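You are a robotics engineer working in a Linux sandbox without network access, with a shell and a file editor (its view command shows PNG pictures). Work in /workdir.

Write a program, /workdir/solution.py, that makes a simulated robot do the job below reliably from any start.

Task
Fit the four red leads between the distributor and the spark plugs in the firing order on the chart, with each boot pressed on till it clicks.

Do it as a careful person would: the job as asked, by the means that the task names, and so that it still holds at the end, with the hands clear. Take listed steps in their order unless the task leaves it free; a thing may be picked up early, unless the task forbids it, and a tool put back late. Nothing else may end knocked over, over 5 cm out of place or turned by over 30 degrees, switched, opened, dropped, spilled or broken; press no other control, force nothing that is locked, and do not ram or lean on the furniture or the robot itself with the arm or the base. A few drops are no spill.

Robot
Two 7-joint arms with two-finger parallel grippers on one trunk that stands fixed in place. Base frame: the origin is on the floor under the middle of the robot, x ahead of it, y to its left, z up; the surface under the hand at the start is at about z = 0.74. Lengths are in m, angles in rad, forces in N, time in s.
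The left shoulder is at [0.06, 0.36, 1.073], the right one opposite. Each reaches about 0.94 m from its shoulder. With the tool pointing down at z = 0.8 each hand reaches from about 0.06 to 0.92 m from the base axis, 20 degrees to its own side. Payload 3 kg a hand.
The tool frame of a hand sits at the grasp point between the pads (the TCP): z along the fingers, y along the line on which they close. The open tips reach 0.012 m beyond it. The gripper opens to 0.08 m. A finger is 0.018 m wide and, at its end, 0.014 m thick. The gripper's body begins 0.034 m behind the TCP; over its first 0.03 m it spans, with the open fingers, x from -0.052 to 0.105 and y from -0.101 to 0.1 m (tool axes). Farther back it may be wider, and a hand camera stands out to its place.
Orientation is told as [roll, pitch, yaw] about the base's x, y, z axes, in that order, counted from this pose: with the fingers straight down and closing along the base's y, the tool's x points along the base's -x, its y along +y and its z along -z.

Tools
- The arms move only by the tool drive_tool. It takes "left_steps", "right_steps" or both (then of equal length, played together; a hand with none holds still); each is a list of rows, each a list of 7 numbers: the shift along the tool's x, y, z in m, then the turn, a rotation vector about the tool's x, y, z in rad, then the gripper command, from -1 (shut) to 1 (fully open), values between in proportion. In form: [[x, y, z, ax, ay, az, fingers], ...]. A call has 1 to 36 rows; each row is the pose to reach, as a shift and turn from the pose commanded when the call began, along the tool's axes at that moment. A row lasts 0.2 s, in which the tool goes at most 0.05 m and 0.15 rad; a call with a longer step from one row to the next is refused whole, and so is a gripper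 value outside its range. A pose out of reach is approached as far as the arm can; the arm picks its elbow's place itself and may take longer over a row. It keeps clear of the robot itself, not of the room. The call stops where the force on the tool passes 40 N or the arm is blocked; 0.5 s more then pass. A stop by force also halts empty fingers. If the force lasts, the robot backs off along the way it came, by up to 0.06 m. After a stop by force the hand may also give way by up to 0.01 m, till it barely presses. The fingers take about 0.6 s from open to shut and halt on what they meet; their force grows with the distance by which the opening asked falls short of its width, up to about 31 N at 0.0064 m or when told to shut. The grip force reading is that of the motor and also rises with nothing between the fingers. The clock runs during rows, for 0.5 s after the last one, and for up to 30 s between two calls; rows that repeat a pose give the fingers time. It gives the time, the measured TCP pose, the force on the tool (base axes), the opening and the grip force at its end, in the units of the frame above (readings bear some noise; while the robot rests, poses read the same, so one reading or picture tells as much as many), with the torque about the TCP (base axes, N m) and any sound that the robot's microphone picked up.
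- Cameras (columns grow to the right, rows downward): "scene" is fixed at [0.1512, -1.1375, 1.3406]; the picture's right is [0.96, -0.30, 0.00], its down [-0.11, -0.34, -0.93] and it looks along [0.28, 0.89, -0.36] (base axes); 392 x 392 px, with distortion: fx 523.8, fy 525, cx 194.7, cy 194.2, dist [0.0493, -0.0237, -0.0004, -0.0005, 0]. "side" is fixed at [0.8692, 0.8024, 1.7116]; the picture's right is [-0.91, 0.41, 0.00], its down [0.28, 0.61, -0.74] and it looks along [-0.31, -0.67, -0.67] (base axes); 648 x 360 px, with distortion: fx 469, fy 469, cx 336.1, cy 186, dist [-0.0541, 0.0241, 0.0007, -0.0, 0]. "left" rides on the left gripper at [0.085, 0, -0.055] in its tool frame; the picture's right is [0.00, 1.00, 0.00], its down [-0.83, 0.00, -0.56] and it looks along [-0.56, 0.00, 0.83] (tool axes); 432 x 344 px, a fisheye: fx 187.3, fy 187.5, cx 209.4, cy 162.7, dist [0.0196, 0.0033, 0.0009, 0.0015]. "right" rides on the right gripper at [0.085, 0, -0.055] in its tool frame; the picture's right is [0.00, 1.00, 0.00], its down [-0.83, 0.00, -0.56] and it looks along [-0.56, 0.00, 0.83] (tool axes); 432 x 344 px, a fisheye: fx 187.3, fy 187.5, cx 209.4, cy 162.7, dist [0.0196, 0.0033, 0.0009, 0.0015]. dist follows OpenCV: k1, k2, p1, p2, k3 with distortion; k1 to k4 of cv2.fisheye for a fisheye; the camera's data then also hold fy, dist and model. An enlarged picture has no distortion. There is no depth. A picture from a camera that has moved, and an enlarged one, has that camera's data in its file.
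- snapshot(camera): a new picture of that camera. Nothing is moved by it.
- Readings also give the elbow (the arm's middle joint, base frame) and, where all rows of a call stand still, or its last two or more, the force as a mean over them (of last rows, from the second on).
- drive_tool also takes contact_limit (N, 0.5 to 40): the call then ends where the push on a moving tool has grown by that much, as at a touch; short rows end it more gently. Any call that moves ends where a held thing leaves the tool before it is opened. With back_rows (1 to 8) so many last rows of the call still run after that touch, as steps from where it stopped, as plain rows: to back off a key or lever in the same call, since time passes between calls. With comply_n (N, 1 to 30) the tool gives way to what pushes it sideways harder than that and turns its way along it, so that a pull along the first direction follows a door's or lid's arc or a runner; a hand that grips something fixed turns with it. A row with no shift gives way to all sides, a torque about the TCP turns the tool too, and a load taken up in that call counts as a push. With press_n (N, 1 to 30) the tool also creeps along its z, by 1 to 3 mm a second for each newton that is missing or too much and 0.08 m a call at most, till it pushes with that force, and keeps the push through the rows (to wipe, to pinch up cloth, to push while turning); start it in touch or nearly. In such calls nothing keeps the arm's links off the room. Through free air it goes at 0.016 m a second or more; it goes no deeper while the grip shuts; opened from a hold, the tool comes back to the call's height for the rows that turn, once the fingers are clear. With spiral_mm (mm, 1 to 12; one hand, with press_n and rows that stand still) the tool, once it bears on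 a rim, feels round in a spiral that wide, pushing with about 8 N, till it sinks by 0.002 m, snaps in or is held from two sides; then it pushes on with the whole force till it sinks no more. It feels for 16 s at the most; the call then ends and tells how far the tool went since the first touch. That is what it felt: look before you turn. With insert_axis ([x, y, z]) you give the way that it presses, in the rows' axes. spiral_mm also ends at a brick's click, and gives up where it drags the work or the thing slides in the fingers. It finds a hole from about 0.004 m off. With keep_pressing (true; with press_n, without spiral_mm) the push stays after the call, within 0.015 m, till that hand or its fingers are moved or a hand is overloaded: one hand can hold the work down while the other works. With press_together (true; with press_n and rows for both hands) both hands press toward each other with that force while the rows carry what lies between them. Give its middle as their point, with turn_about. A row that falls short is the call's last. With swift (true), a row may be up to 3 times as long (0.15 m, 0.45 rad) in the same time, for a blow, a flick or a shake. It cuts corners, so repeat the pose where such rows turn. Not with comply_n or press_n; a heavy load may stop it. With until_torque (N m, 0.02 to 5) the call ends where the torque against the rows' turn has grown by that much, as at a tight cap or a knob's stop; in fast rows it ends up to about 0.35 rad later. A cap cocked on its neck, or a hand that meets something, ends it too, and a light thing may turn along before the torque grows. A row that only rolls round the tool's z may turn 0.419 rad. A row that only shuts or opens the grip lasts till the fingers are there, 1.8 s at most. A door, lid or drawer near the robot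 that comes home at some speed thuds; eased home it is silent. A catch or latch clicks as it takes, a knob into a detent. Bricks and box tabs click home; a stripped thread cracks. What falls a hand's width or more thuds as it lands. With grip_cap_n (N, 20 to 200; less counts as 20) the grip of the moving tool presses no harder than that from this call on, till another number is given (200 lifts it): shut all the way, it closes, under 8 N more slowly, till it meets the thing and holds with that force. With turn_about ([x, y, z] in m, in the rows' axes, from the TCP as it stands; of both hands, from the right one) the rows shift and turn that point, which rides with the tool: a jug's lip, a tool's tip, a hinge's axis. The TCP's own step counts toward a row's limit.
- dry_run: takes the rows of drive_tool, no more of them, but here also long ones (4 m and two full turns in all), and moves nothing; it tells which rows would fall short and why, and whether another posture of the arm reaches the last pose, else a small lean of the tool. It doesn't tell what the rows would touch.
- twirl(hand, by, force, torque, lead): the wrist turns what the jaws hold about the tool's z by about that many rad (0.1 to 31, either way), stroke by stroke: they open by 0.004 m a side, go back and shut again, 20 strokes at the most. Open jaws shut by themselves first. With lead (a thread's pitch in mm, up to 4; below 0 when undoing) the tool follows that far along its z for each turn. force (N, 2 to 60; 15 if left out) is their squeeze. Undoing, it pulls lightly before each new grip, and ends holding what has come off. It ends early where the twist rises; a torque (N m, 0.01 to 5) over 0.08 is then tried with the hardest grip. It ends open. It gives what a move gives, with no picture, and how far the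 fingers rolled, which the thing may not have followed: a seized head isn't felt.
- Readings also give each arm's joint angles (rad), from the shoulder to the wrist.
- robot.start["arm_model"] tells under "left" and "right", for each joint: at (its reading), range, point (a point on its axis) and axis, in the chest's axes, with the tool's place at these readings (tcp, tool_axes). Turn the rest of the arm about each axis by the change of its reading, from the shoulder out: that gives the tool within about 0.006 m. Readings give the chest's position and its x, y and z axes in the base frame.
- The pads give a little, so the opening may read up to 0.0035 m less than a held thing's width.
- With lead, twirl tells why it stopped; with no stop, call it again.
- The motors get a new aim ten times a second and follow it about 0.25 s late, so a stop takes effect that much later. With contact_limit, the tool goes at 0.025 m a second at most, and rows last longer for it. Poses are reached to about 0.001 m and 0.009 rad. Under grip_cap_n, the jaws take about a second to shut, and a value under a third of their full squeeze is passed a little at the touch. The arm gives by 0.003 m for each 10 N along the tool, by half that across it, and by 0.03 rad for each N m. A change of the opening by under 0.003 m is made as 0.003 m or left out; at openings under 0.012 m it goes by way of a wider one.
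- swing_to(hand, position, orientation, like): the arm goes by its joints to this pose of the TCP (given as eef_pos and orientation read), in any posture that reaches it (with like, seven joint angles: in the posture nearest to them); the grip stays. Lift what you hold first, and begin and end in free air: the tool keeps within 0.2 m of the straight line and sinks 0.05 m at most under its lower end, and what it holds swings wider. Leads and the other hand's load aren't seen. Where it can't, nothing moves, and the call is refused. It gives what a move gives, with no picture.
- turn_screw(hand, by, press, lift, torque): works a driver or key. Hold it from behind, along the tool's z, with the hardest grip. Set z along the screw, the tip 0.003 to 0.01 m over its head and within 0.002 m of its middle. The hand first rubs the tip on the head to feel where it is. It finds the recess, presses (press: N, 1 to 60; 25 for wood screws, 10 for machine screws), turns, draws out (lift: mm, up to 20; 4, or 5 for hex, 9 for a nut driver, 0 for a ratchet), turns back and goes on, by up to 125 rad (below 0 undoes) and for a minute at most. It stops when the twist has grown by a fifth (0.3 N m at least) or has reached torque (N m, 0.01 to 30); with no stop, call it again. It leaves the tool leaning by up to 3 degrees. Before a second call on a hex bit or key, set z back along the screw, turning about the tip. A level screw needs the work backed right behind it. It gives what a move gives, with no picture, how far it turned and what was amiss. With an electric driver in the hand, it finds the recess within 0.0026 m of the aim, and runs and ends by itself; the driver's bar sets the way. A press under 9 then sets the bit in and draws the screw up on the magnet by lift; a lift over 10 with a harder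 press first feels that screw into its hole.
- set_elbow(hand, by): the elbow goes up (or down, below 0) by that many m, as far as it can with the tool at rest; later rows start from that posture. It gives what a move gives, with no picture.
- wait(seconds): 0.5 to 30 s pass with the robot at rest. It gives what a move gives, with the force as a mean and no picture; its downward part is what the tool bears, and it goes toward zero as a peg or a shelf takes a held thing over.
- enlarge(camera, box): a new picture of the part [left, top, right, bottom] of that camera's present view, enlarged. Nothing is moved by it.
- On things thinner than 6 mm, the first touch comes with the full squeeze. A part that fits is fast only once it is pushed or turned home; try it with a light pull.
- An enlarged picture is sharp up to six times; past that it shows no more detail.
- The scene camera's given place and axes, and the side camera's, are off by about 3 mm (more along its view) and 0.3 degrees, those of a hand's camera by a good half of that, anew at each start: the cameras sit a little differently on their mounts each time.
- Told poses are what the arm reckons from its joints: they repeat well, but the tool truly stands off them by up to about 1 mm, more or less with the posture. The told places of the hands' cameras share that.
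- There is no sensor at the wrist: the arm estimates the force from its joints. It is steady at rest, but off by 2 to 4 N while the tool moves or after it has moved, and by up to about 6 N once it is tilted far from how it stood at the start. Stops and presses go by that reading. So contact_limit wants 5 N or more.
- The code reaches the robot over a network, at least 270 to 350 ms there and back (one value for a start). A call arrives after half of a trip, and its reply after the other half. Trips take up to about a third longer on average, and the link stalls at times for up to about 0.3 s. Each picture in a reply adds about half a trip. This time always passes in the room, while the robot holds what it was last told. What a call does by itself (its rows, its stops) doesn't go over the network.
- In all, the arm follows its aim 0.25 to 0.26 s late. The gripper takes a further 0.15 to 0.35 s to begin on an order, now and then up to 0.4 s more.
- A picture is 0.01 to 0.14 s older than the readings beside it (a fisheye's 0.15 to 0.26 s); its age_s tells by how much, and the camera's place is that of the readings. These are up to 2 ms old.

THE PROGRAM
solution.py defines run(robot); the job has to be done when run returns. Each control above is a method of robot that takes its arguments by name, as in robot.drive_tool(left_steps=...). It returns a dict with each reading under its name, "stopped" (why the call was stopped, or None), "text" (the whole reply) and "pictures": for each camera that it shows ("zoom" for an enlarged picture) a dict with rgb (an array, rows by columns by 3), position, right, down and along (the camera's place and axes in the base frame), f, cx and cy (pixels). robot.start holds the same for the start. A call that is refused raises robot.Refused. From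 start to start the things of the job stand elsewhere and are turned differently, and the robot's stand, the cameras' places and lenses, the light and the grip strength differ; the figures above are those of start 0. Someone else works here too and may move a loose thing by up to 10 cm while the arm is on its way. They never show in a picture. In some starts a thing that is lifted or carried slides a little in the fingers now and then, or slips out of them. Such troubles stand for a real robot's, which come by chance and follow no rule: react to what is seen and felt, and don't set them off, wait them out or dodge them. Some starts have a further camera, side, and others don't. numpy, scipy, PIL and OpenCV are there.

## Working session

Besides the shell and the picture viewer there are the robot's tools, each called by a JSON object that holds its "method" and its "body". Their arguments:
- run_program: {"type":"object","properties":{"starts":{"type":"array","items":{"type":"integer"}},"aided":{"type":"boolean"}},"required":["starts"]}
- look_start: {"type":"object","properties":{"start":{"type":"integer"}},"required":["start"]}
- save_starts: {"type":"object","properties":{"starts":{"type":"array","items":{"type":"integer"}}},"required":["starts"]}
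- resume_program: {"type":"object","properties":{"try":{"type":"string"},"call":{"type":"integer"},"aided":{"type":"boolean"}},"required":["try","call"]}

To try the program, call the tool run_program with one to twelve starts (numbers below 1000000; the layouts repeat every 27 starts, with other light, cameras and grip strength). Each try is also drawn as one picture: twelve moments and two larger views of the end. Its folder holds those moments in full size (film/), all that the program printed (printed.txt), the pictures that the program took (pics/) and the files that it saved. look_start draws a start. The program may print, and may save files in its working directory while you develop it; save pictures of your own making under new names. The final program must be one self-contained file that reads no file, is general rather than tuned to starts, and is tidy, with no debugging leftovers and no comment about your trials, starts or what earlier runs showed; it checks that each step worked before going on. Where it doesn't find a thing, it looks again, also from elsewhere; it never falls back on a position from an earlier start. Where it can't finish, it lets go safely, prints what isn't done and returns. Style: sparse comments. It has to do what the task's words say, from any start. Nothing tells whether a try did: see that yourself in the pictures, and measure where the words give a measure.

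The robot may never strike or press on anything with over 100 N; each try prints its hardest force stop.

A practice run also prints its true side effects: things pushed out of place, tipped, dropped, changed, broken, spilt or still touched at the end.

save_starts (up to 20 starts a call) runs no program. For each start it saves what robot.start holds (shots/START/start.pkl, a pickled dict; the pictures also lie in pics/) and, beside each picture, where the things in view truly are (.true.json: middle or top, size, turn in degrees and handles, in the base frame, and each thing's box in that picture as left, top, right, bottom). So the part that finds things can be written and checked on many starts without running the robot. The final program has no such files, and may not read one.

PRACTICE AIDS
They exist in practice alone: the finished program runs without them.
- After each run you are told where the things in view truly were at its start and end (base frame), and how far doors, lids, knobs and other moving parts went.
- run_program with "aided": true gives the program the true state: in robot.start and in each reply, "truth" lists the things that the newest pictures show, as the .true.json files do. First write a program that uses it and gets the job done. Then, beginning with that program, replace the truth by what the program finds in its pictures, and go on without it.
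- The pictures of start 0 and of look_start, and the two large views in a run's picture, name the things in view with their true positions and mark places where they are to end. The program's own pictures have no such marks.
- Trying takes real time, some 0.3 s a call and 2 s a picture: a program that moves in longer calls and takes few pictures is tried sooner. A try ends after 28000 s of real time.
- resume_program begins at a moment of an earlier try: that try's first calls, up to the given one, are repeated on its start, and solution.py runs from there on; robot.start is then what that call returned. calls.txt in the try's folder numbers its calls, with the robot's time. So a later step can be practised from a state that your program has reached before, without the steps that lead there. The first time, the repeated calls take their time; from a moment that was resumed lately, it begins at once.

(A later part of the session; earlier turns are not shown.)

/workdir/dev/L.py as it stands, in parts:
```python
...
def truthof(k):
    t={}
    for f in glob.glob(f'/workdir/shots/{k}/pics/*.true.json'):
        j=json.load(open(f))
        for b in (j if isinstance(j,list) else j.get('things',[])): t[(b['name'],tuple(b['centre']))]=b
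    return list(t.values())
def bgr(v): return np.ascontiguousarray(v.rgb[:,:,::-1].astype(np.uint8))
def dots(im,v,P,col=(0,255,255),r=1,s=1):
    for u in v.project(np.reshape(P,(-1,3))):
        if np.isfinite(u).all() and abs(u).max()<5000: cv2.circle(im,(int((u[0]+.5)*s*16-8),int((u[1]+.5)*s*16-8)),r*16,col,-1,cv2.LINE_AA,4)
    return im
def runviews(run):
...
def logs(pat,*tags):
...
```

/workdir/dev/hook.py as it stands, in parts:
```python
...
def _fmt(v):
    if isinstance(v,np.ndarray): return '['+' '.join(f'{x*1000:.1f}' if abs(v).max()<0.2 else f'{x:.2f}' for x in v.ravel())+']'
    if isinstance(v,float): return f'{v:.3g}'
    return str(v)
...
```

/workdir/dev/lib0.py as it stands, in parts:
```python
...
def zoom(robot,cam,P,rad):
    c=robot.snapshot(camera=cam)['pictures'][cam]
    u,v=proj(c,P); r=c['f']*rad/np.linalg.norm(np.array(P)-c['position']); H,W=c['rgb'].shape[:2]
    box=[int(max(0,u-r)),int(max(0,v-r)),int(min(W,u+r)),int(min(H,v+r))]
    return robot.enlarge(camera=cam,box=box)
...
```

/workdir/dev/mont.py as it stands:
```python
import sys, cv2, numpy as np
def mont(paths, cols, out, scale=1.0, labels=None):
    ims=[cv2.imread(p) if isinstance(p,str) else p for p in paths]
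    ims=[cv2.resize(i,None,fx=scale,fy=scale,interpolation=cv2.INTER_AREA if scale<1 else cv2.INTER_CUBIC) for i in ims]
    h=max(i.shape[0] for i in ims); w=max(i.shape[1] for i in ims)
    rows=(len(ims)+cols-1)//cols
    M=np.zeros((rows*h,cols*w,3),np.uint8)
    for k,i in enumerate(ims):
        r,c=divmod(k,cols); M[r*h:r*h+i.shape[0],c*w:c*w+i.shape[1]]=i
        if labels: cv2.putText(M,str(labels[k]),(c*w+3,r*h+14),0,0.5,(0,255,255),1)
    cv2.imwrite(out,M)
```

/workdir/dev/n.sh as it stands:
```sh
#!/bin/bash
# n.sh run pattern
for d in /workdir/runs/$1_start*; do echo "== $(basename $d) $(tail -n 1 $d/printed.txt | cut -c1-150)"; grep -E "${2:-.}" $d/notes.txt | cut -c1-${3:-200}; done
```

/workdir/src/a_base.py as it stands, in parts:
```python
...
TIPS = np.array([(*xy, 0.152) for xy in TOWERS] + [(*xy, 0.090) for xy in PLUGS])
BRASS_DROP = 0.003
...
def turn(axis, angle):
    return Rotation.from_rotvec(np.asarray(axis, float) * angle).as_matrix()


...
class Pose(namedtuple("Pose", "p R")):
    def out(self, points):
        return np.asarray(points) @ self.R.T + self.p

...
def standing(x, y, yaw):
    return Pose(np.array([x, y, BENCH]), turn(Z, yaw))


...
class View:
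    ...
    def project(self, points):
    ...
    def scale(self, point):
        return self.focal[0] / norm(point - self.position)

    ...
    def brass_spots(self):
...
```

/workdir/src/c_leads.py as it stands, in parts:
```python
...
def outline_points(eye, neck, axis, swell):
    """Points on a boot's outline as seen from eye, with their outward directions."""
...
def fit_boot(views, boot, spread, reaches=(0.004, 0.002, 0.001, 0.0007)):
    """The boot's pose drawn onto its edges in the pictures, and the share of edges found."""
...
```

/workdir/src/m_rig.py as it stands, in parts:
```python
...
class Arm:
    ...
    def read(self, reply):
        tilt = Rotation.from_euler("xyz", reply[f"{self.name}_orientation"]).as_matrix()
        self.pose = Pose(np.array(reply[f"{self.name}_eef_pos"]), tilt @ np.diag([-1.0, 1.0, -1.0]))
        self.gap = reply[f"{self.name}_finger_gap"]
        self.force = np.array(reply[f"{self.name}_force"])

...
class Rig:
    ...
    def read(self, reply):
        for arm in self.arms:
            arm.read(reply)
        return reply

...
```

```bash
cd /workdir && dev/n.sh 016 . 170 | head -250; ls runs
```

```text
== 016_start0 Not done: the boot did not click
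10 c10 plan r6@90:0.0 l2@-90:0.0
19 c19 pick 8 left 0.78 0.022 0 err [0.0 0.0 0.0] tilt 90/90
29 c23 close 0.932 err [-2.4 -3.7 -2.7] tilt 88/90
34 c25 shut left 0.0175
38 c27 share 1
46 c33 hang off [1.6 0.2 1.2] 18.4
54 c37 shut right 0.0175
54 c38 grip right 0.636 40.7 err [4.4 -0.6 -2.8] tilt 15/16
60 c41 share 1
68 c47 hang off [-14.3 2.8 -4.8] 13.6
77 c51 shut left 0.0175
77 c52 grip left 0.957 36.2 err [-2.6 -0.8 0.4] tilt 14/15
77 c53 plan r6@90:0.0 l2@-90:0.1
88 c63 grip right 0.429 40.6 err [4.0 -1.4 -3.8] tilt 0/2
91 c66 grip right 0.414 40.6 err [3.9 -1.4 -4.1] tilt 0/1
91 c66 tip 6 [-0.2 3.2 3.7]
100 c68 spiral [-0.7 -4.4 7.5] [0.20 -0.70 3.90] : it sank and bears again, or is held fro
102 c69 push [-0.4 -5.6 0.3] [1.30 -1.50 9.80] False None
104 c70 push [-0.1 -5.6 -0.9] [-1.00 -2.00 17.10] False None
106 c71 push [-0.2 -5.9 -2.5] [-3.60 -2.70 26.10] False None
== 016_start13 Not done: the boot did not click
10 c10 plan r6@90:0.0 l2@-90:0.0
18 c19 pick 8 right 0.216 0.022 37 err [0.0 0.0 0.0] tilt 90/90
28 c23 close 0.943 err [0.4 1.8 -1.9] tilt 90/90
33 c25 shut right 0.0172
37 c27 share 1
45 c33 hang off [0.0 1.7 6.2] 15.9
53 c37 shut left 0.0176
53 c38 grip left 1 36.7 err [-3.0 0.9 -0.3] tilt 16/16
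59 c41 share 1
66 c47 hang off [5.3 4.2 -0.8] 13.4
74 c51 shut right 0.0174
74 c52 grip right 0.9 35.5 err [-2.4 -1.0 0.6] tilt 15/15
74 c53 plan r6@135:0.1 l2@-90:0.0
85 c63 grip right 1 35.2 err [-2.6 -2.1 0.8] tilt 1/1
88 c66 grip right 1 35.5 err [-3.0 -2.1 -0.2] tilt 1/1
88 c66 tip 6 [-2.1 2.3 1.9]
95 c68 spiral [0.1 -0.0 3.5] [-0.30 -1.70 2.70] : it sank and bears again, or is held fro
97 c69 push [0.2 -0.0 3.4] [-4.00 -3.70 14.70] False None
98 c70 push [0.3 0.3 -2.0] [-7.50 -4.70 21.00] True None
108 c76 grip left 1 36.6 err [-2.9 2.0 0.5] tilt 0/0
111 c79 grip left 1 37 err [-3.5 1.3 1.2] tilt 1/1
111 c79 tip 2 [-0.1 -2.0 1.0]
123 c81 spiral [-0.6 -0.9 1.9] [1.70 -2.40 2.50]  it sank and bears again, or is held from
124 c82 push [-0.6 -0.9 1.9] [-1.40 -0.50 10.90] False None
126 c83 push [-0.5 -0.9 -2.1] [-2.90 -0.10 14.90] True None
135 c88 plan r7@140:0.1 l3@5:1.2
144 c97 pick 6 left 0.371 0.022 37 err [0.0 0.0 0.0] tilt 90/90
153 c101 close 0.898 err [0.1 -2.5 -2.2] tilt 90/90
158 c103 shut left 0.0172
162 c105 share 1
170 c111 hang off [2.0 -2.6 5.2] 18.4
178 c115 shut right 0.0174
178 c116 grip right 0.545 37 err [2.0 -0.1 -1.6] tilt 19/16
183 c119 share 1
192 c125 hang off [-31.9 2.9 8.2] 16.2
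200 c129 shut left 0.0172
200 c130 grip left 1 37.8 err [-3.1 0.5 0.9] tilt 16/16
200 c131 plan r7@140:0.1 l3@0:0.9
212 c141 grip right 0.357 37 err [1.3 -0.7 -2.0] tilt 0/3
214 c144 grip right 1 40.6 err [-0.3 -1.1 -2.7] tilt 3/2
214 c144 tip 7 [-2.7 2.5 1.9]
220 c146 spiral [2.0 -2.0 11.1] [0.40 -2.30 2.00] : it sank and bears again, or is held fro
222 c147 push [2.2 -2.7 2.9] [-3.00 -4.40 13.30] False None
224 c148 push [2.3 -3.0 -2.0] [-5.00 -3.90 20.30] True None
234 c154 grip left 1 37.4 err [-2.8 0.3 0.9] tilt 1/0
236 c157 grip left 1 37.5 err [-2.5 0.4 0.2] tilt 0/0
236 c157 tip 3 [0.7 0.9 0.9]
249 c159 spiral [0.4 -0.0 2.0] [-0.50 0.10 2.20]  it sank and bears again, or is held from
251 c160 push [0.3 -0.0 1.9] [-0.80 1.90 11.00] False None
252 c161 push [0.2 -0.2 -1.7] [-3.20 4.90 16.00] True None
264 c167 plan l5@-90:0.0 r1@15:0.2
273 c176 pick 4 right 0.787 0.022 0 err [0.0 0.0 0.0] tilt 90/90
281 c180 close 0.83 err [0.9 3.3 -1.4] tilt 89/90
286 c182 shut right 0.017
291 c184 share 1
298 c190 hang off [1.0 1.7 3.2] 15.9
306 c194 shut left 0.0174
306 c195 grip left 0.952 36.5 err [-3.2 2.0 -0.2] tilt 16/16
311 c198 share 1
319 c204 hang off [0.5 0.2 3.2] 16.2
327 c208 shut right 0.0172
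327 c209 grip right 0.952 38.2 err [-2.1 -1.9 0.5] tilt 16/16
327 c210 plan l5@-90:0.1 r1@15:0.4
338 c220 grip left 0.952 35.1 err [-2.9 1.7 -0.4] tilt 1/0
341 c223 grip left 0.619 33.9 err [-4.0 1.6 -0.0] tilt 3/0
341 c223 tip 5 [0.3 -2.0 2.2]
352 c225 spiral [-0.3 -0.1 3.9] [1.50 -0.30 0.00]  it sank and bears again, or is held from
354 c226 push [-0.4 -0.1 3.7] [-1.10 0.70 14.10] False None
356 c227 push [-0.4 -0.5 1.6] [-2.10 -0.40 27.90] False None
357 c228 !! stopped in row 5 (left hand): the force on the tool passed its limit at 60 N (the readings are from after the stop); the commanded pose is now the measured on
357 c228 push [0.0 0.4 -1.3] [-4.50 2.90 22.70] True stopped in row 5 (left hand): the force on the tool passed its limit at 60 N (the readings are from after the stop); 
367 c234 grip right 0.905 37.7 err [-2.5 -2.0 0.8] tilt 1/0
369 c237 grip right 0.929 39.2 err [-3.0 -2.0 0.8] tilt 1/1
369 c237 tip 1 [0.3 -1.6 0.4]
372 c238 !! None ['right hand out of reach, approached as far as the arm can: row 4 (row 4: joint 6 at its end (1 is at the shoulder); short by 0.004 m and 0.0 rad)']
385 c239 !! None ['right hand out of reach, approached as far as the arm can: row 2, 3 (row 2: joint 6 at its end (1 is at the shoulder); short by 0.0 m and 0.0 rad)']
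385 c239 spiral [-0.3 -0.1 22.7] [2.30 -1.40 1.10] 
386 c240 !! None ['right hand out of reach, approached as far as the arm can: row 1 (row 1: joint 6 at its end (1 is at the shoulder); short by 0.008 m and 0.0 rad)']
386 c240 push [-0.3 -0.1 22.7] [2.30 -1.40 1.00] False None
387 c241 !! None ['right hand out of reach, approached as far as the arm can: row 1 (row 1: joint 6 at its end (1 is at the shoulder); short by 0.004 m and 0.0 rad)']
387 c241 push [0.0 -0.3 19.8] [2.70 -1.00 1.10] False None
388 c242 !! None ['right hand out of reach, approached as far as the arm can: row 1 (row 1: joint 6 at its end (1 is at the shoulder); short by 0.004 m and 0.0 rad)']
388 c242 push [-0.3 0.3 17.1] [2.20 -0.50 1.30] False None
== 016_start19 Not done: an arm did not get where it was sent
10 c10 plan r6@90:0.0 l2@-90:0.0
20 c19 pick 8 right 0.78 0.022 0 err [0.0 0.0 0.0] tilt 90/90
30 c23 close 0.864 err [1.4 2.1 -2.6] tilt 90/90
36 c25 shut right 0.0171
40 c27 share 1
48 c33 hang off [-5.6 0.9 5.2] 15.3
57 c37 shut left 0.0175
57 c38 grip left 0.905 35.8 err [-0.0 0.1 -1.5] tilt 16/16
62 c41 share 1
71 c47 hang off [9.5 0.5 -1.8] 13
80 c51 shut right 0.0175
80 c52 grip right 0.81 36.5 err [-3.2 -0.9 1.7] tilt 13/14
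80 c53 plan r6@90:0.0 l2@-90:0.0
92 c63 grip right 0.583 35.3 err [-2.7 -1.6 2.2] tilt 1/1
95 c66 grip right 0.95 35.7 err [-2.7 -1.3 1.8] tilt 1/1
95 c66 tip 6 [1.2 5.4 1.0]
107 c68 spiral [-0.8 1.1 3.1] [-0.10 0.50 1.40] : it sank and bears again, or is held fro
109 c69 push [-0.8 1.0 3.0] [-5.30 -0.50 16.20] False None
110 c70 push [-0.5 2.0 -1.0] [-7.10 2.20 28.20] True None
120 c76 grip left 0.923 35.6 err [-0.1 0.6 -1.2] tilt 0/0
123 c79 grip left 0.962 34.9 err [-0.5 0.8 -1.4] tilt 1/0
123 c79 tip 2 [-0.1 4.0 -0.4]
134 c81 spiral [-0.3 1.1 2.7] [-0.30 0.10 1.30]  it sank and bears again, or is held from
136 c82 push [-0.3 1.2 2.7] [-2.90 1.10 11.40] False None
138 c83 push [-0.2 1.0 -1.3] [-3.70 1.60 17.40] True None
148 c88 plan r7@140:0.1 l3@5:1.2
158 c97 pick 6 right 0.78 0.022 0 err [0.0 0.0 0.0] tilt 90/90
167 c101 close 0.955 err [1.7 1.6 -2.4] tilt 90/90
172 c103 shut right 0.0171
177 c105 share 1
185 c111 hang off [0.3 1.0 5.2] 16.2
194 c115 shut left 0.0175
194 c116 grip left 0.957 36 err [0.4 0.5 -1.5] tilt 17/17
199 c119 share 1
209 c125 hang off [40.8 -3.6 10.2] 18.6
218 c129 shut right 0.0171
218 c130 grip right 0.773 36.6 err [-3.1 -1.6 1.7] tilt 19/19
218 c131 plan r7@140:0.1 l3@5:1.2
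230 c141 grip right 1 36.1 err [-3.1 -1.8 1.5] tilt 1/0
232 c144 grip right 0.759 36.4 err [-4.8 -2.4 3.4] tilt 0/0
232 c144 tip 7 [-1.0 5.6 1.1]
244 c146 spiral [-2.0 1.9 4.2] [1.10 -2.80 0.40] : it sank and bears again, or is held fro
246 c147 push [-1.9 2.2 3.5] [-3.00 -4.50 15.90] False None
248 c148 push [-1.9 1.8 -0.9] [-4.40 -4.90 24.50] True None
258 c154 grip left 0.864 35.4 err [0.3 0.2 -2.2] tilt 1/1
262 c157 grip left 0.523 36.4 err [0.2 0.7 -1.4] tilt 1/0
262 c157 tip 3 [-3.3 2.3 -0.4]
271 c159 spiral [1.4 0.9 3.5] [2.30 1.40 0.60]  it sank and bears again, or is held from
273 c160 push [1.3 0.9 3.4] [1.60 3.30 12.30] False None
275 c161 push [1.1 0.8 -1.5] [-0.20 6.10 18.60] True None
287 c167 plan l5@-90:0.0 r1@15:0.2
297 c176 pick 4 left 1.46 0.022 0.326 err [0.0 0.0 0.0] tilt 77/76
306 c180 close 0.955 err [0.5 -1.9 0.9] tilt 75/76
312 c182 shut left 0.0171
316 c184 share 1
324 c190 hang off [1.4 3.8 11.2] 16.2
332 c194 shut right 0.0175
332 c195 grip right 0.913 33.1 err [-2.4 -1.7 1.4] tilt 20/19
338 c198 share 1
346 c204 hang off [16.4 -11.5 12.2] 19.1
355 c208 shut left 0.0171
355 c209 grip left 0.955 38.7 err [-0.5 0.1 -1.7] tilt 18/18
355 c210 plan l5@-90:0.0 r1@20:0.3
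364 c215 !! None ['right hand out of reach, approached as far as the arm can: row 3 (row 3: joint 6 at its end (1 is at the shoulder); short by 0.005 m and 0.0 rad)']
367 c218 !! None ['right hand out of reach, approached as far as the arm can: row 1 (row 1: joint 6 at its end (1 is at the shoulder); short by 0.016 m and 0.0 rad)']
== 016_start3 Not done: an arm did not get where it was sent
9 c10 plan r6@90:0.0 l2@-90:0.0
18 c19 pick 8 left 0.216 0.022 37 err [0.0 0.0 0.0] tilt 90/90
28 c23 close 0.955 err [-0.1 -2.9 1.2] tilt 89/90
33 c25 shut left 0.0174
37 c27 share 1
45 c33 hang off [0.2 -2.5 1.2] 16.2
53 c37 shut right 0.0176
53 c38 grip right 0.727 41 err [-1.0 -0.8 0.8] tilt 12/16
53 c39 plan r6@90:0.0 l2@-90:0.0
64 c49 grip right 1 37.1 err [-1.0 -0.8 -0.5] tilt 4/4
67 c52 grip right 1 37.5 err [-2.3 -0.5 0.1] tilt 3/4
67 c52 tip 6 [-0.5 3.3 0.9]
79 c54 spiral [0.3 -1.2 3.6] [0.50 0.30 -2.80] : it sank and bears again, or is held fro
81 c55 push [0.1 -1.3 2.8] [0.60 0.00 14.60] False None
82 c56 !! stopped in row 5 (right hand): the force on the tool passed its limit at 40 N (the readings are from after the stop); the commanded pose is now the measured one
82 c56 push [0.3 -1.5 -1.7] [2.10 2.20 -1.40] True stopped in row 5 (right hand): the force on the tool passed its limit at 40 N (the readings are from after the stop); t
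92 c62 grip left 0.941 36.6 err [-1.7 0.9 -1.5] tilt 1/2
94 c65 grip left 0.944 36.8 err [-2.8 0.5 1.1] tilt 1/2
94 c65 tip 2 [0.6 1.6 0.8]
101 c67 spiral [0.5 -2.7 11.2] [0.70 2.50 0.40]  it sank and bears again, or is held from
103 c68 push [0.3 -2.9 1.5] [-3.70 3.70 10.60] False None
105 c69 push [0.4 -3.2 -1.9] [-4.70 3.00 15.00] True None
114 c74 plan r7@40:0.1 l3@-185:0.6
123 c83 pick 6 left 0.78 0.022 0 err [0.0 0.0 0.0] tilt 90/90
133 c87 close 0.909 err [0.2 -2.3 -0.2] tilt 88/90
138 c89 shut left 0.0174
143 c91 share 1
150 c97 hang off [0.7 -2.1 0.2] 15.3
158 c101 shut right 0.0176
158 c102 grip right 0.909 36 err [-2.8 -0.1 1.0] tilt 16/16
163 c105 share 1
173 c111 hang off [21.1 -8.7 0.2] 13.8
182 c115 shut left 0.0174
182 c116 grip left 0.905 36.5 err [-0.1 1.9 -2.4] tilt 14/14
182 c129 plan r7@0:0.3 l3@-185:1.1
197 c139 grip right 1 36 err [-2.2 0.2 -0.3] tilt 0/1
200 c142 grip right 0.95 36.2 err [-2.7 -0.0 -0.3] tilt 0/1
200 c142 tip 7 [1.7 1.1 2.1]
211 c144 spiral [-0.4 -0.5 3.4] [1.30 -0.50 -1.00] : it sank and bears again, or is held fro
213 c145 push [-0.6 -0.6 3.2] [0.20 2.10 11.20] False None
215 c146 push [-0.8 -0.7 -2.0] [1.20 2.50 19.20] True None
227 c153 grip left 0.857 36.5 err [-0.2 1.9 -2.5] tilt 0/1
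230 c156 grip left 0.881 36.6 err [0.3 1.9 -2.3] tilt 0/1
230 c156 tip 3 [0.9 -1.8 0.3]
240 c158 spiral [0.6 -0.4 2.2] [2.50 0.60 0.30]  it sank and bears again, or is held from
242 c159 push [0.6 -0.5 2.2] [1.10 3.10 11.60] False None
244 c160 push [0.6 -0.5 -2.0] [-0.40 3.80 17.30] True None
255 c166 plan l5@-90:0.0 r1@15:0.2
264 c175 pick 4 right 1.11 0.022 -12 err [0.0 0.0 0.0] tilt 90/90
269 c176 !! None ['right hand out of reach, approached as far as the arm can: row 11 (row 11: joint 2, 4 at its end (1 is at the shoulder); short by 0.013 m and 0.0 rad)'
== 016_start6 Not done: an arm did not get where it was sent
10 c10 plan r6@90:0.0 l2@-90:0.0
20 c19 pick 8 left 0.216 0.022 37 err [0.0 0.0 0.0] tilt 90/90
30 c23 close 1 err [0.8 -1.2 0.4] tilt 90/90
35 c25 shut left 0.0175
40 c27 share 1
48 c33 hang off [2.4 -5.4 5.2] 16.2
56 c37 shut right 0.0177
56 c38 grip right 0.409 39.6 err [0.6 0.0 0.0] tilt 14/16
56 c39 plan r6@90:0.0 l2@-90:0.0
69 c49 grip right 0.917 37.5 err [-1.7 0.6 -1.8] tilt 2/3
71 c52 grip right 0.667 39.5 err [-1.7 -0.1 -0.9] tilt 0/2
71 c52 tip 6 [-0.2 -5.1 2.5]
82 c54 spiral [-0.5 5.6 3.2] [1.10 0.20 0.20] : it sank and bears again, or is held fro
84 c55 push [-0.5 5.6 3.0] [-2.80 -0.70 11.60] False None
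86 c56 push [-0.3 5.3 -1.9] [-6.00 -1.10 16.50] True None
95 c62 grip left 1 36.5 err [0.4 1.9 -1.9] tilt 0/0
98 c65 grip left 0.806 37.9 err [-0.4 1.6 -0.9] tilt 1/0
98 c65 tip 2 [1.8 2.4 -0.8]
104 c67 spiral [0.1 -1.6 11.7] [1.30 -2.20 2.20]  it sank and bears again, or is held from
106 c68 push [-0.0 -2.0 1.7] [-2.60 -0.90 10.50] False None
108 c69 push [0.1 -1.9 1.5] [-6.10 0.70 23.10] False None
110 c70 push [-0.0 -2.7 -3.0] [-6.10 -0.20 28.50] True None
== 016_start9 Not done: the boot did not click
10 c10 plan r6@90:0.0 l2@-90:0.0
19 c19 pick 8 left 0.216 0.022 37 err [0.0 0.0 0.0] tilt 90/90
28 c23 close 1 err [2.3 -2.8 1.0] tilt 89/90
33 c25 shut left 0.0175
003_start0
004_start0
005_start0
006_start0
007_start0
008_start0
009_start0
010_start0
011_start0
012_start0
012_start19
012_start2
012_start7
013_start0
013_start1
013_start12
013_start13
013_start16
013_start19
013_start2
013_start20
013_start21
013_start3
013_start6
013_start7
014_start0
014_start1
014_start2
014_start3
015_start0
015_start3
015_start9
016_start0
016_start13
016_start19
016_start3
016_start6
016_start9
017_start13
```

View /workdir/start0/pics/000_side.png

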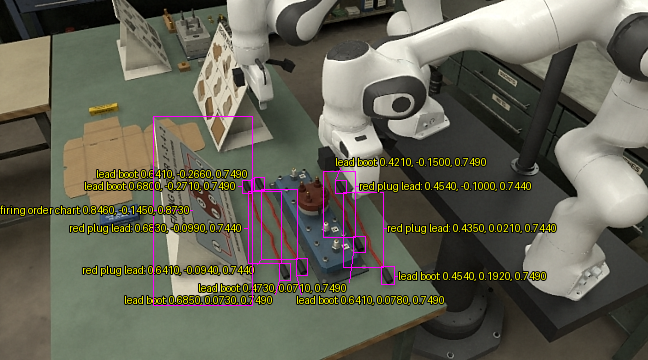

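```bash
cd /workdir && cat > dev/c1.py <<'EOF'
from L import *
T=truthof(0)
for b in T: print({k:v for k,v in b.items() if k not in('box',)}) if b['name'] not in('lead boot','red plug lead') else None
zs=[]
for k in range(27):
    zs.append(sorted(set(round(b['centre'][2],3) for b in truthof(k) if b['name']=='lead boot')))
print(zs)
print(open(sorted(glob.glob('/workdir/runs/016_start6/pics/*zoom.json'))[0]).read()[:900])
print(len(glob.glob('/workdir/runs/016_start6/pics/*.png')))
EOF
cd dev && python3 c1.py | cut -c1-330; cat v2.py
```

```text
{'name': 'firing order chart', 'centre': [0.846, -0.145, 0.873], 'size': [0.42, 0.193, 0.265], 'yaw': -95.0, 'tilt': 0, 'foot_top_z': [0.74, 1.005]}
[[0.749], [0.749, 0.75, 0.751], [0.749, 0.75], [0.749], [0.749], [0.749], [0.749], [0.708, 0.74, 0.749, 0.752], [0.749], [0.749], [0.749], [0.749], [0.749, 0.75], [0.749], [0.749, 0.755], [0.749], [0.749], [0.749], [0.749], [0.749, 0.754, 0.79], [0.749], [0.749, 0.75], [0.749], [0.749, 0.75], [0.749], [0.749], [0.749]]
{"position": [0.2821, 0.2004, 1.1419], "right": [-0.0002, 1.0, -0.0016], "down": [0.5862, 0.0015, 0.8102], "along": [0.8102, -0.0008, -0.5862], "f": 408.2, "cx": 401.5, "cy": 125.4, "age_s": 0.243}
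37
from L import *
ims=[]
for e in logs('016*','tip'):
    H={'3':(0.4,0),'6':(0.6,0)}.get(e.run[4:],(0.55,-0.05)); T=standing(*H,0).out(TIPS); t=T[norm(T-e.tip).argmin()]
    s=''
    for v in e.views:
        c=t-0.003*Z; d,i=v.brass_spots.query(v.project(c)); r=(v.brass_spots.data[i]-v.project(c))/v.scale(c)*1000; s+=f' ({r[0]:.1f} {r[1]:.1f})'
    print(e.run,norm(T-e.tip).argmin(),'head',_fmt(e.tip-t),'tri',_fmt(find_tip(e.views[:3],e.tip)-t),s)
    if e.run[4:] in('0','6') and e.i==0:
        for v in e.views:
            im=bgr(v); dots(im,v,t-0.003*Z,(255,0,255),2)
            for s in v.brass_spots.data: cv2.circle(im,(int(s[0]),int(s[1])),2,(0,255,0),-1)
            ims.append(im)
mont(ims,4,'m1.png')
```

```bash
cd /workdir && cat > dev/c2.py <<'EOF'
from L import *
def corrected(v,c):
    w=copy(v); w.position=v.position+c[:3]@v.axes; w.axes=turn(c[3:],1)@v.axes; return w
def bundle(groups,head,show=False):
    tips=TIPS-BRASS_DROP*Z
    sp=np.array([0.02,0.02,0.1]+[0.0017,0.0017,0.0025,0.003,0.003,0.003]*2+[0.001])
    x=np.zeros(len(sp))
    def pix(x):
        P=standing(*(head+x[:3])).out(tips+x[-1]*Z)
        return [(v,corrected(v,x[3+6*g:9+6*g]).project(P),v.scale(P)) for g,G in enumerate(groups) for v in G]
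    for gate in (0.006,0.003,0.002):
        M=[]
        for v,u,s in pix(x*sp):
            d,i=v.brass_spots.query(u); M.append((v.brass_spots.data[i],d/s<gate))
        def res(x):
            r=np.concatenate([((u-m)/s[:,None])[ok].ravel() for (v,u,s),(m,ok) in zip(pix(x*sp),M)])/0.0005
            return np.append(np.sign(r)*np.sqrt(2*np.log1p(r*r/2)),x)
        sol=least_squares(res,x); x=sol.x
    cov=np.sqrt(np.diag(np.linalg.inv(sol.jac.T@sol.jac)))*sp
    if show:
        for (v,u,s),(m,ok) in zip(pix(x*sp),M):
            print('   ',f'{1000/s.mean()*v.focal[0]:.0f}',' '.join(f'{k}({r[0]:.1f} {r[1]:.1f})' for k,(r,o) in enumerate(zip((m-u)/s[:,None]*1000,ok)) if o))
    return x*sp,cov
if __name__=='__main__':
  for k in (0,6,13,19,3,9):
    V=runviews(f'016_start{k}'); Zs=[v for n,v in V.items() if 'zoom' in n]
    G=[[Zs[2],Zs[4]],[Zs[3],Zs[5]]]
    e=next(logs(f'016_start{k}','leads')); G[0]+=e.views[:3]; G[1]+=e.views[3:]
    H={3:(0.4,0),6:(0.6,0)}.get(k,(0.55,-0.05))
    x,c=bundle(G,np.array([*H,0]),k==6); print(k,'head',_fmt(x[:3]),'L',_fmt(x[3:9]),'R',_fmt(x[9:15]),_fmt(x[15:]))
    for j,e in enumerate(logs(f'016_start{k}','tip')):
        if j<2: G[1-j]+=e.views[:3]
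    x,c=bundle(G,np.array([*H,0]),k==6); print(k,'head',_fmt(x[:3]),'L',_fmt(x[3:9]),'R',_fmt(x[9:15]),_fmt(x[15:]))
    if k==6: print(_fmt(c))
    print([b['centre'] for e in logs(f'016_start{k}','fitted') for b in e.truth if b['name']=='lead boot' and b['centre'][2]>0.82][-4:])
EOF
cd dev && python3 c2.py
```

```text
0 head [-0.1 0.1 0.5] L [1.2 0.1 -2.3 -2.7 -2.6 -1.9] R [1.0 -0.4 -2.8 -3.9 -1.8 0.6] [1.0]
0 head [-0.2 0.1 0.4] L [1.2 0.3 -2.6 -2.5 -2.6 -1.8] R [1.0 -1.2 -3.1 -1.6 -1.9 0.5] [1.5]
[]
    475 0(-0.1 -0.0) 1(0.1 -0.5) 2(0.0 0.3) 3(0.2 -0.6) 4(-0.5 0.7) 5(-0.4 0.1) 6(0.0 1.1) 7(-0.2 1.5)
    426 0(-0.0 0.1) 1(-0.0 -0.7) 2(0.1 0.3) 3(-0.0 -0.2) 4(0.2 0.1) 5(0.2 0.4) 7(-0.0 0.3)
    441 4(-0.5 -0.3) 5(-0.4 -0.0)
    383 4(0.2 -0.6) 5(0.5 -0.2)
    422 4(-0.1 -1.6) 5(0.3 -1.8)
    475 0(-0.2 -0.7) 1(-0.7 -1.8) 2(-0.5 -1.4) 3(-0.9 -1.7) 4(0.8 0.5) 5(0.4 1.2) 6(0.1 -0.7) 7(-0.4 0.2)
    430 0(0.0 -0.5) 1(0.0 0.5) 2(0.3 -0.1) 3(0.3 0.4) 4(0.2 0.7) 6(0.0 -0.1) 7(-0.4 0.1)
    440 6(-0.1 -0.4) 7(-0.2 -0.9)
    383 6(0.2 0.1) 7(-0.2 0.1)
    421 6(0.1 0.6) 7(0.5 0.0)
6 head [0.7 0.2 -3.2] L [-0.5 2.0 0.9 -1.6 -0.7 -3.5] R [0.5 0.8 3.3 0.7 1.7 -3.8] [0.6]
    475 0(-0.1 0.4) 1(0.1 -0.0) 2(0.1 0.6) 3(0.2 -0.1) 4(-0.6 0.8) 5(-0.5 0.3) 6(-0.1 1.6)
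    426 0(-0.1 0.2) 1(-0.1 -0.7) 2(-0.0 0.4) 3(-0.1 -0.3) 4(0.1 0.2) 5(0.1 0.5) 7(0.1 0.0)
    440 4(-0.5 -0.2) 5(-0.4 0.0)
    383 4(-0.2 -0.1) 5(0.2 0.2)
    421 4(-0.1 -0.6) 5(0.4 -1.0)
    241 2(-0.1 -1.7) 6(0.3 0.1)
    205 2(0.1 -0.7) 3(0.3 -0.8) 7(0.7 -0.6)
    173 2(-0.0 0.2) 3(0.2 -0.0)
    476 0(-0.6 -1.5) 2(-0.9 -1.9) 4(0.8 -0.1) 5(0.1 0.5) 6(-0.7 -1.3) 7(-1.4 -0.4)
    430 0(-0.2 -0.2) 1(-0.2 0.6) 2(-0.0 0.1) 3(0.0 0.4) 4(-0.1 1.8) 6(0.1 -0.1) 7(-0.1 0.0)
    440 6(0.1 -0.3) 7(0.0 -1.0)
    383 6(0.3 -0.1) 7(-0.1 -0.2)
    421 6(0.5 0.4) 7(0.8 -0.4)
    246 6(-0.0 0.3)
    219 6(0.3 0.9)
    199 6(0.2 1.0)
6 head [1.4 0.4 -0.3] L [-1.0 2.7 1.0 -2.8 -3.0 -0.2] R [-1.6 -0.6 3.0 4.8 -1.4 -2.6] [0.8]
[0.3 0.2 1.0 0.5 0.5 0.3 1.1 0.9 0.8 0.5 0.7 0.3 1.7 0.9 0.8 0.3]
[]
13 head [-0.2 0.2 0.6] L [-1.2 -0.3 -2.2 -1.1 2.6 -1.8] R [2.2 1.1 -1.9 -1.2 1.1 -1.2] [0.4]
13 head [-0.4 0.2 1.3] L [-2.1 0.7 -2.7 -2.6 0.9 -1.4] R [2.2 -0.1 -2.6 2.4 0.6 -0.8] [1.2]
[[0.572, -0.072, 0.895], [0.55, -0.2, 0.834], [0.572, -0.028, 0.895], [0.55, -0.135, 0.834]]
19 head [-0.5 -0.8 0.6] L [-1.1 0.2 3.3 -0.6 -0.3 -3.1] R [2.0 1.1 -1.9 -1.5 -1.4 1.5] [-1.0]
19 head [-0.7 -1.0 1.5] L [-1.8 1.0 2.2 -0.6 -1.4 -2.4] R [1.9 0.6 -2.7 1.1 -2.0 1.7] [0.4]
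[[0.572, -0.027, 0.895], [0.55, -0.135, 0.835], [0.572, -0.072, 0.895], [0.55, -0.2, 0.834]]
3 head [0.6 0.1 0.1] L [-0.0 -1.2 3.6 0.7 -0.8 -2.3] R [0.6 -1.2 -0.2 -1.9 3.4 2.7] [-1.0]
3 head [0.1 -0.2 0.6] L [-1.1 -0.5 2.3 1.3 -2.0 -2.5] R [0.4 -1.2 -1.0 -0.5 2.3 2.4] [0.5]
[[0.422, -0.022, 0.895], [0.4, -0.15, 0.834], [0.422, 0.023, 0.895], [0.4, -0.085, 0.834]]
9 head [1.1 -0.8 0.8] L [-1.2 -0.0 1.6 -1.4 -1.5 -2.0] R [-0.1 -0.2 1.2 -0.7 2.9 4.0] [-0.1]
9 head [0.7 -0.8 0.8] L [-1.5 0.3 0.8 -0.6 -1.7 -1.5] R [0.2 -1.0 0.2 3.0 3.1 3.9] [1.2]
[]
```

```bash
cd /workdir && rm -f dev/m?.png && cat > dev/v3.py <<'EOF'
from L import *
ims=[]
for e in logs('016*','grip'):
    v=e.views[0]
    b,s=fit_boot([v],e.boot,[0.004, 0.001, 0.004, 0.1, 0.02, 0.1])
    if s<0.65 or len(ims)==0:
        im=bgr(v); im=(255*(im/255.)**0.6).astype(np.uint8); dots(im,v,outline_points(v.position,b.neck,b.axis,0)[0],(0,255,255),1)
        cv2.putText(im,f'{e.run} {s:.2f}',(5,20),0,0.6,(0,255,0),2); ims.append(cv2.resize(im,(330,330)))
mont(ims[:12],4,'m1.png')
EOF
cd dev && python3 v3.py
```

```text
(no output)
```

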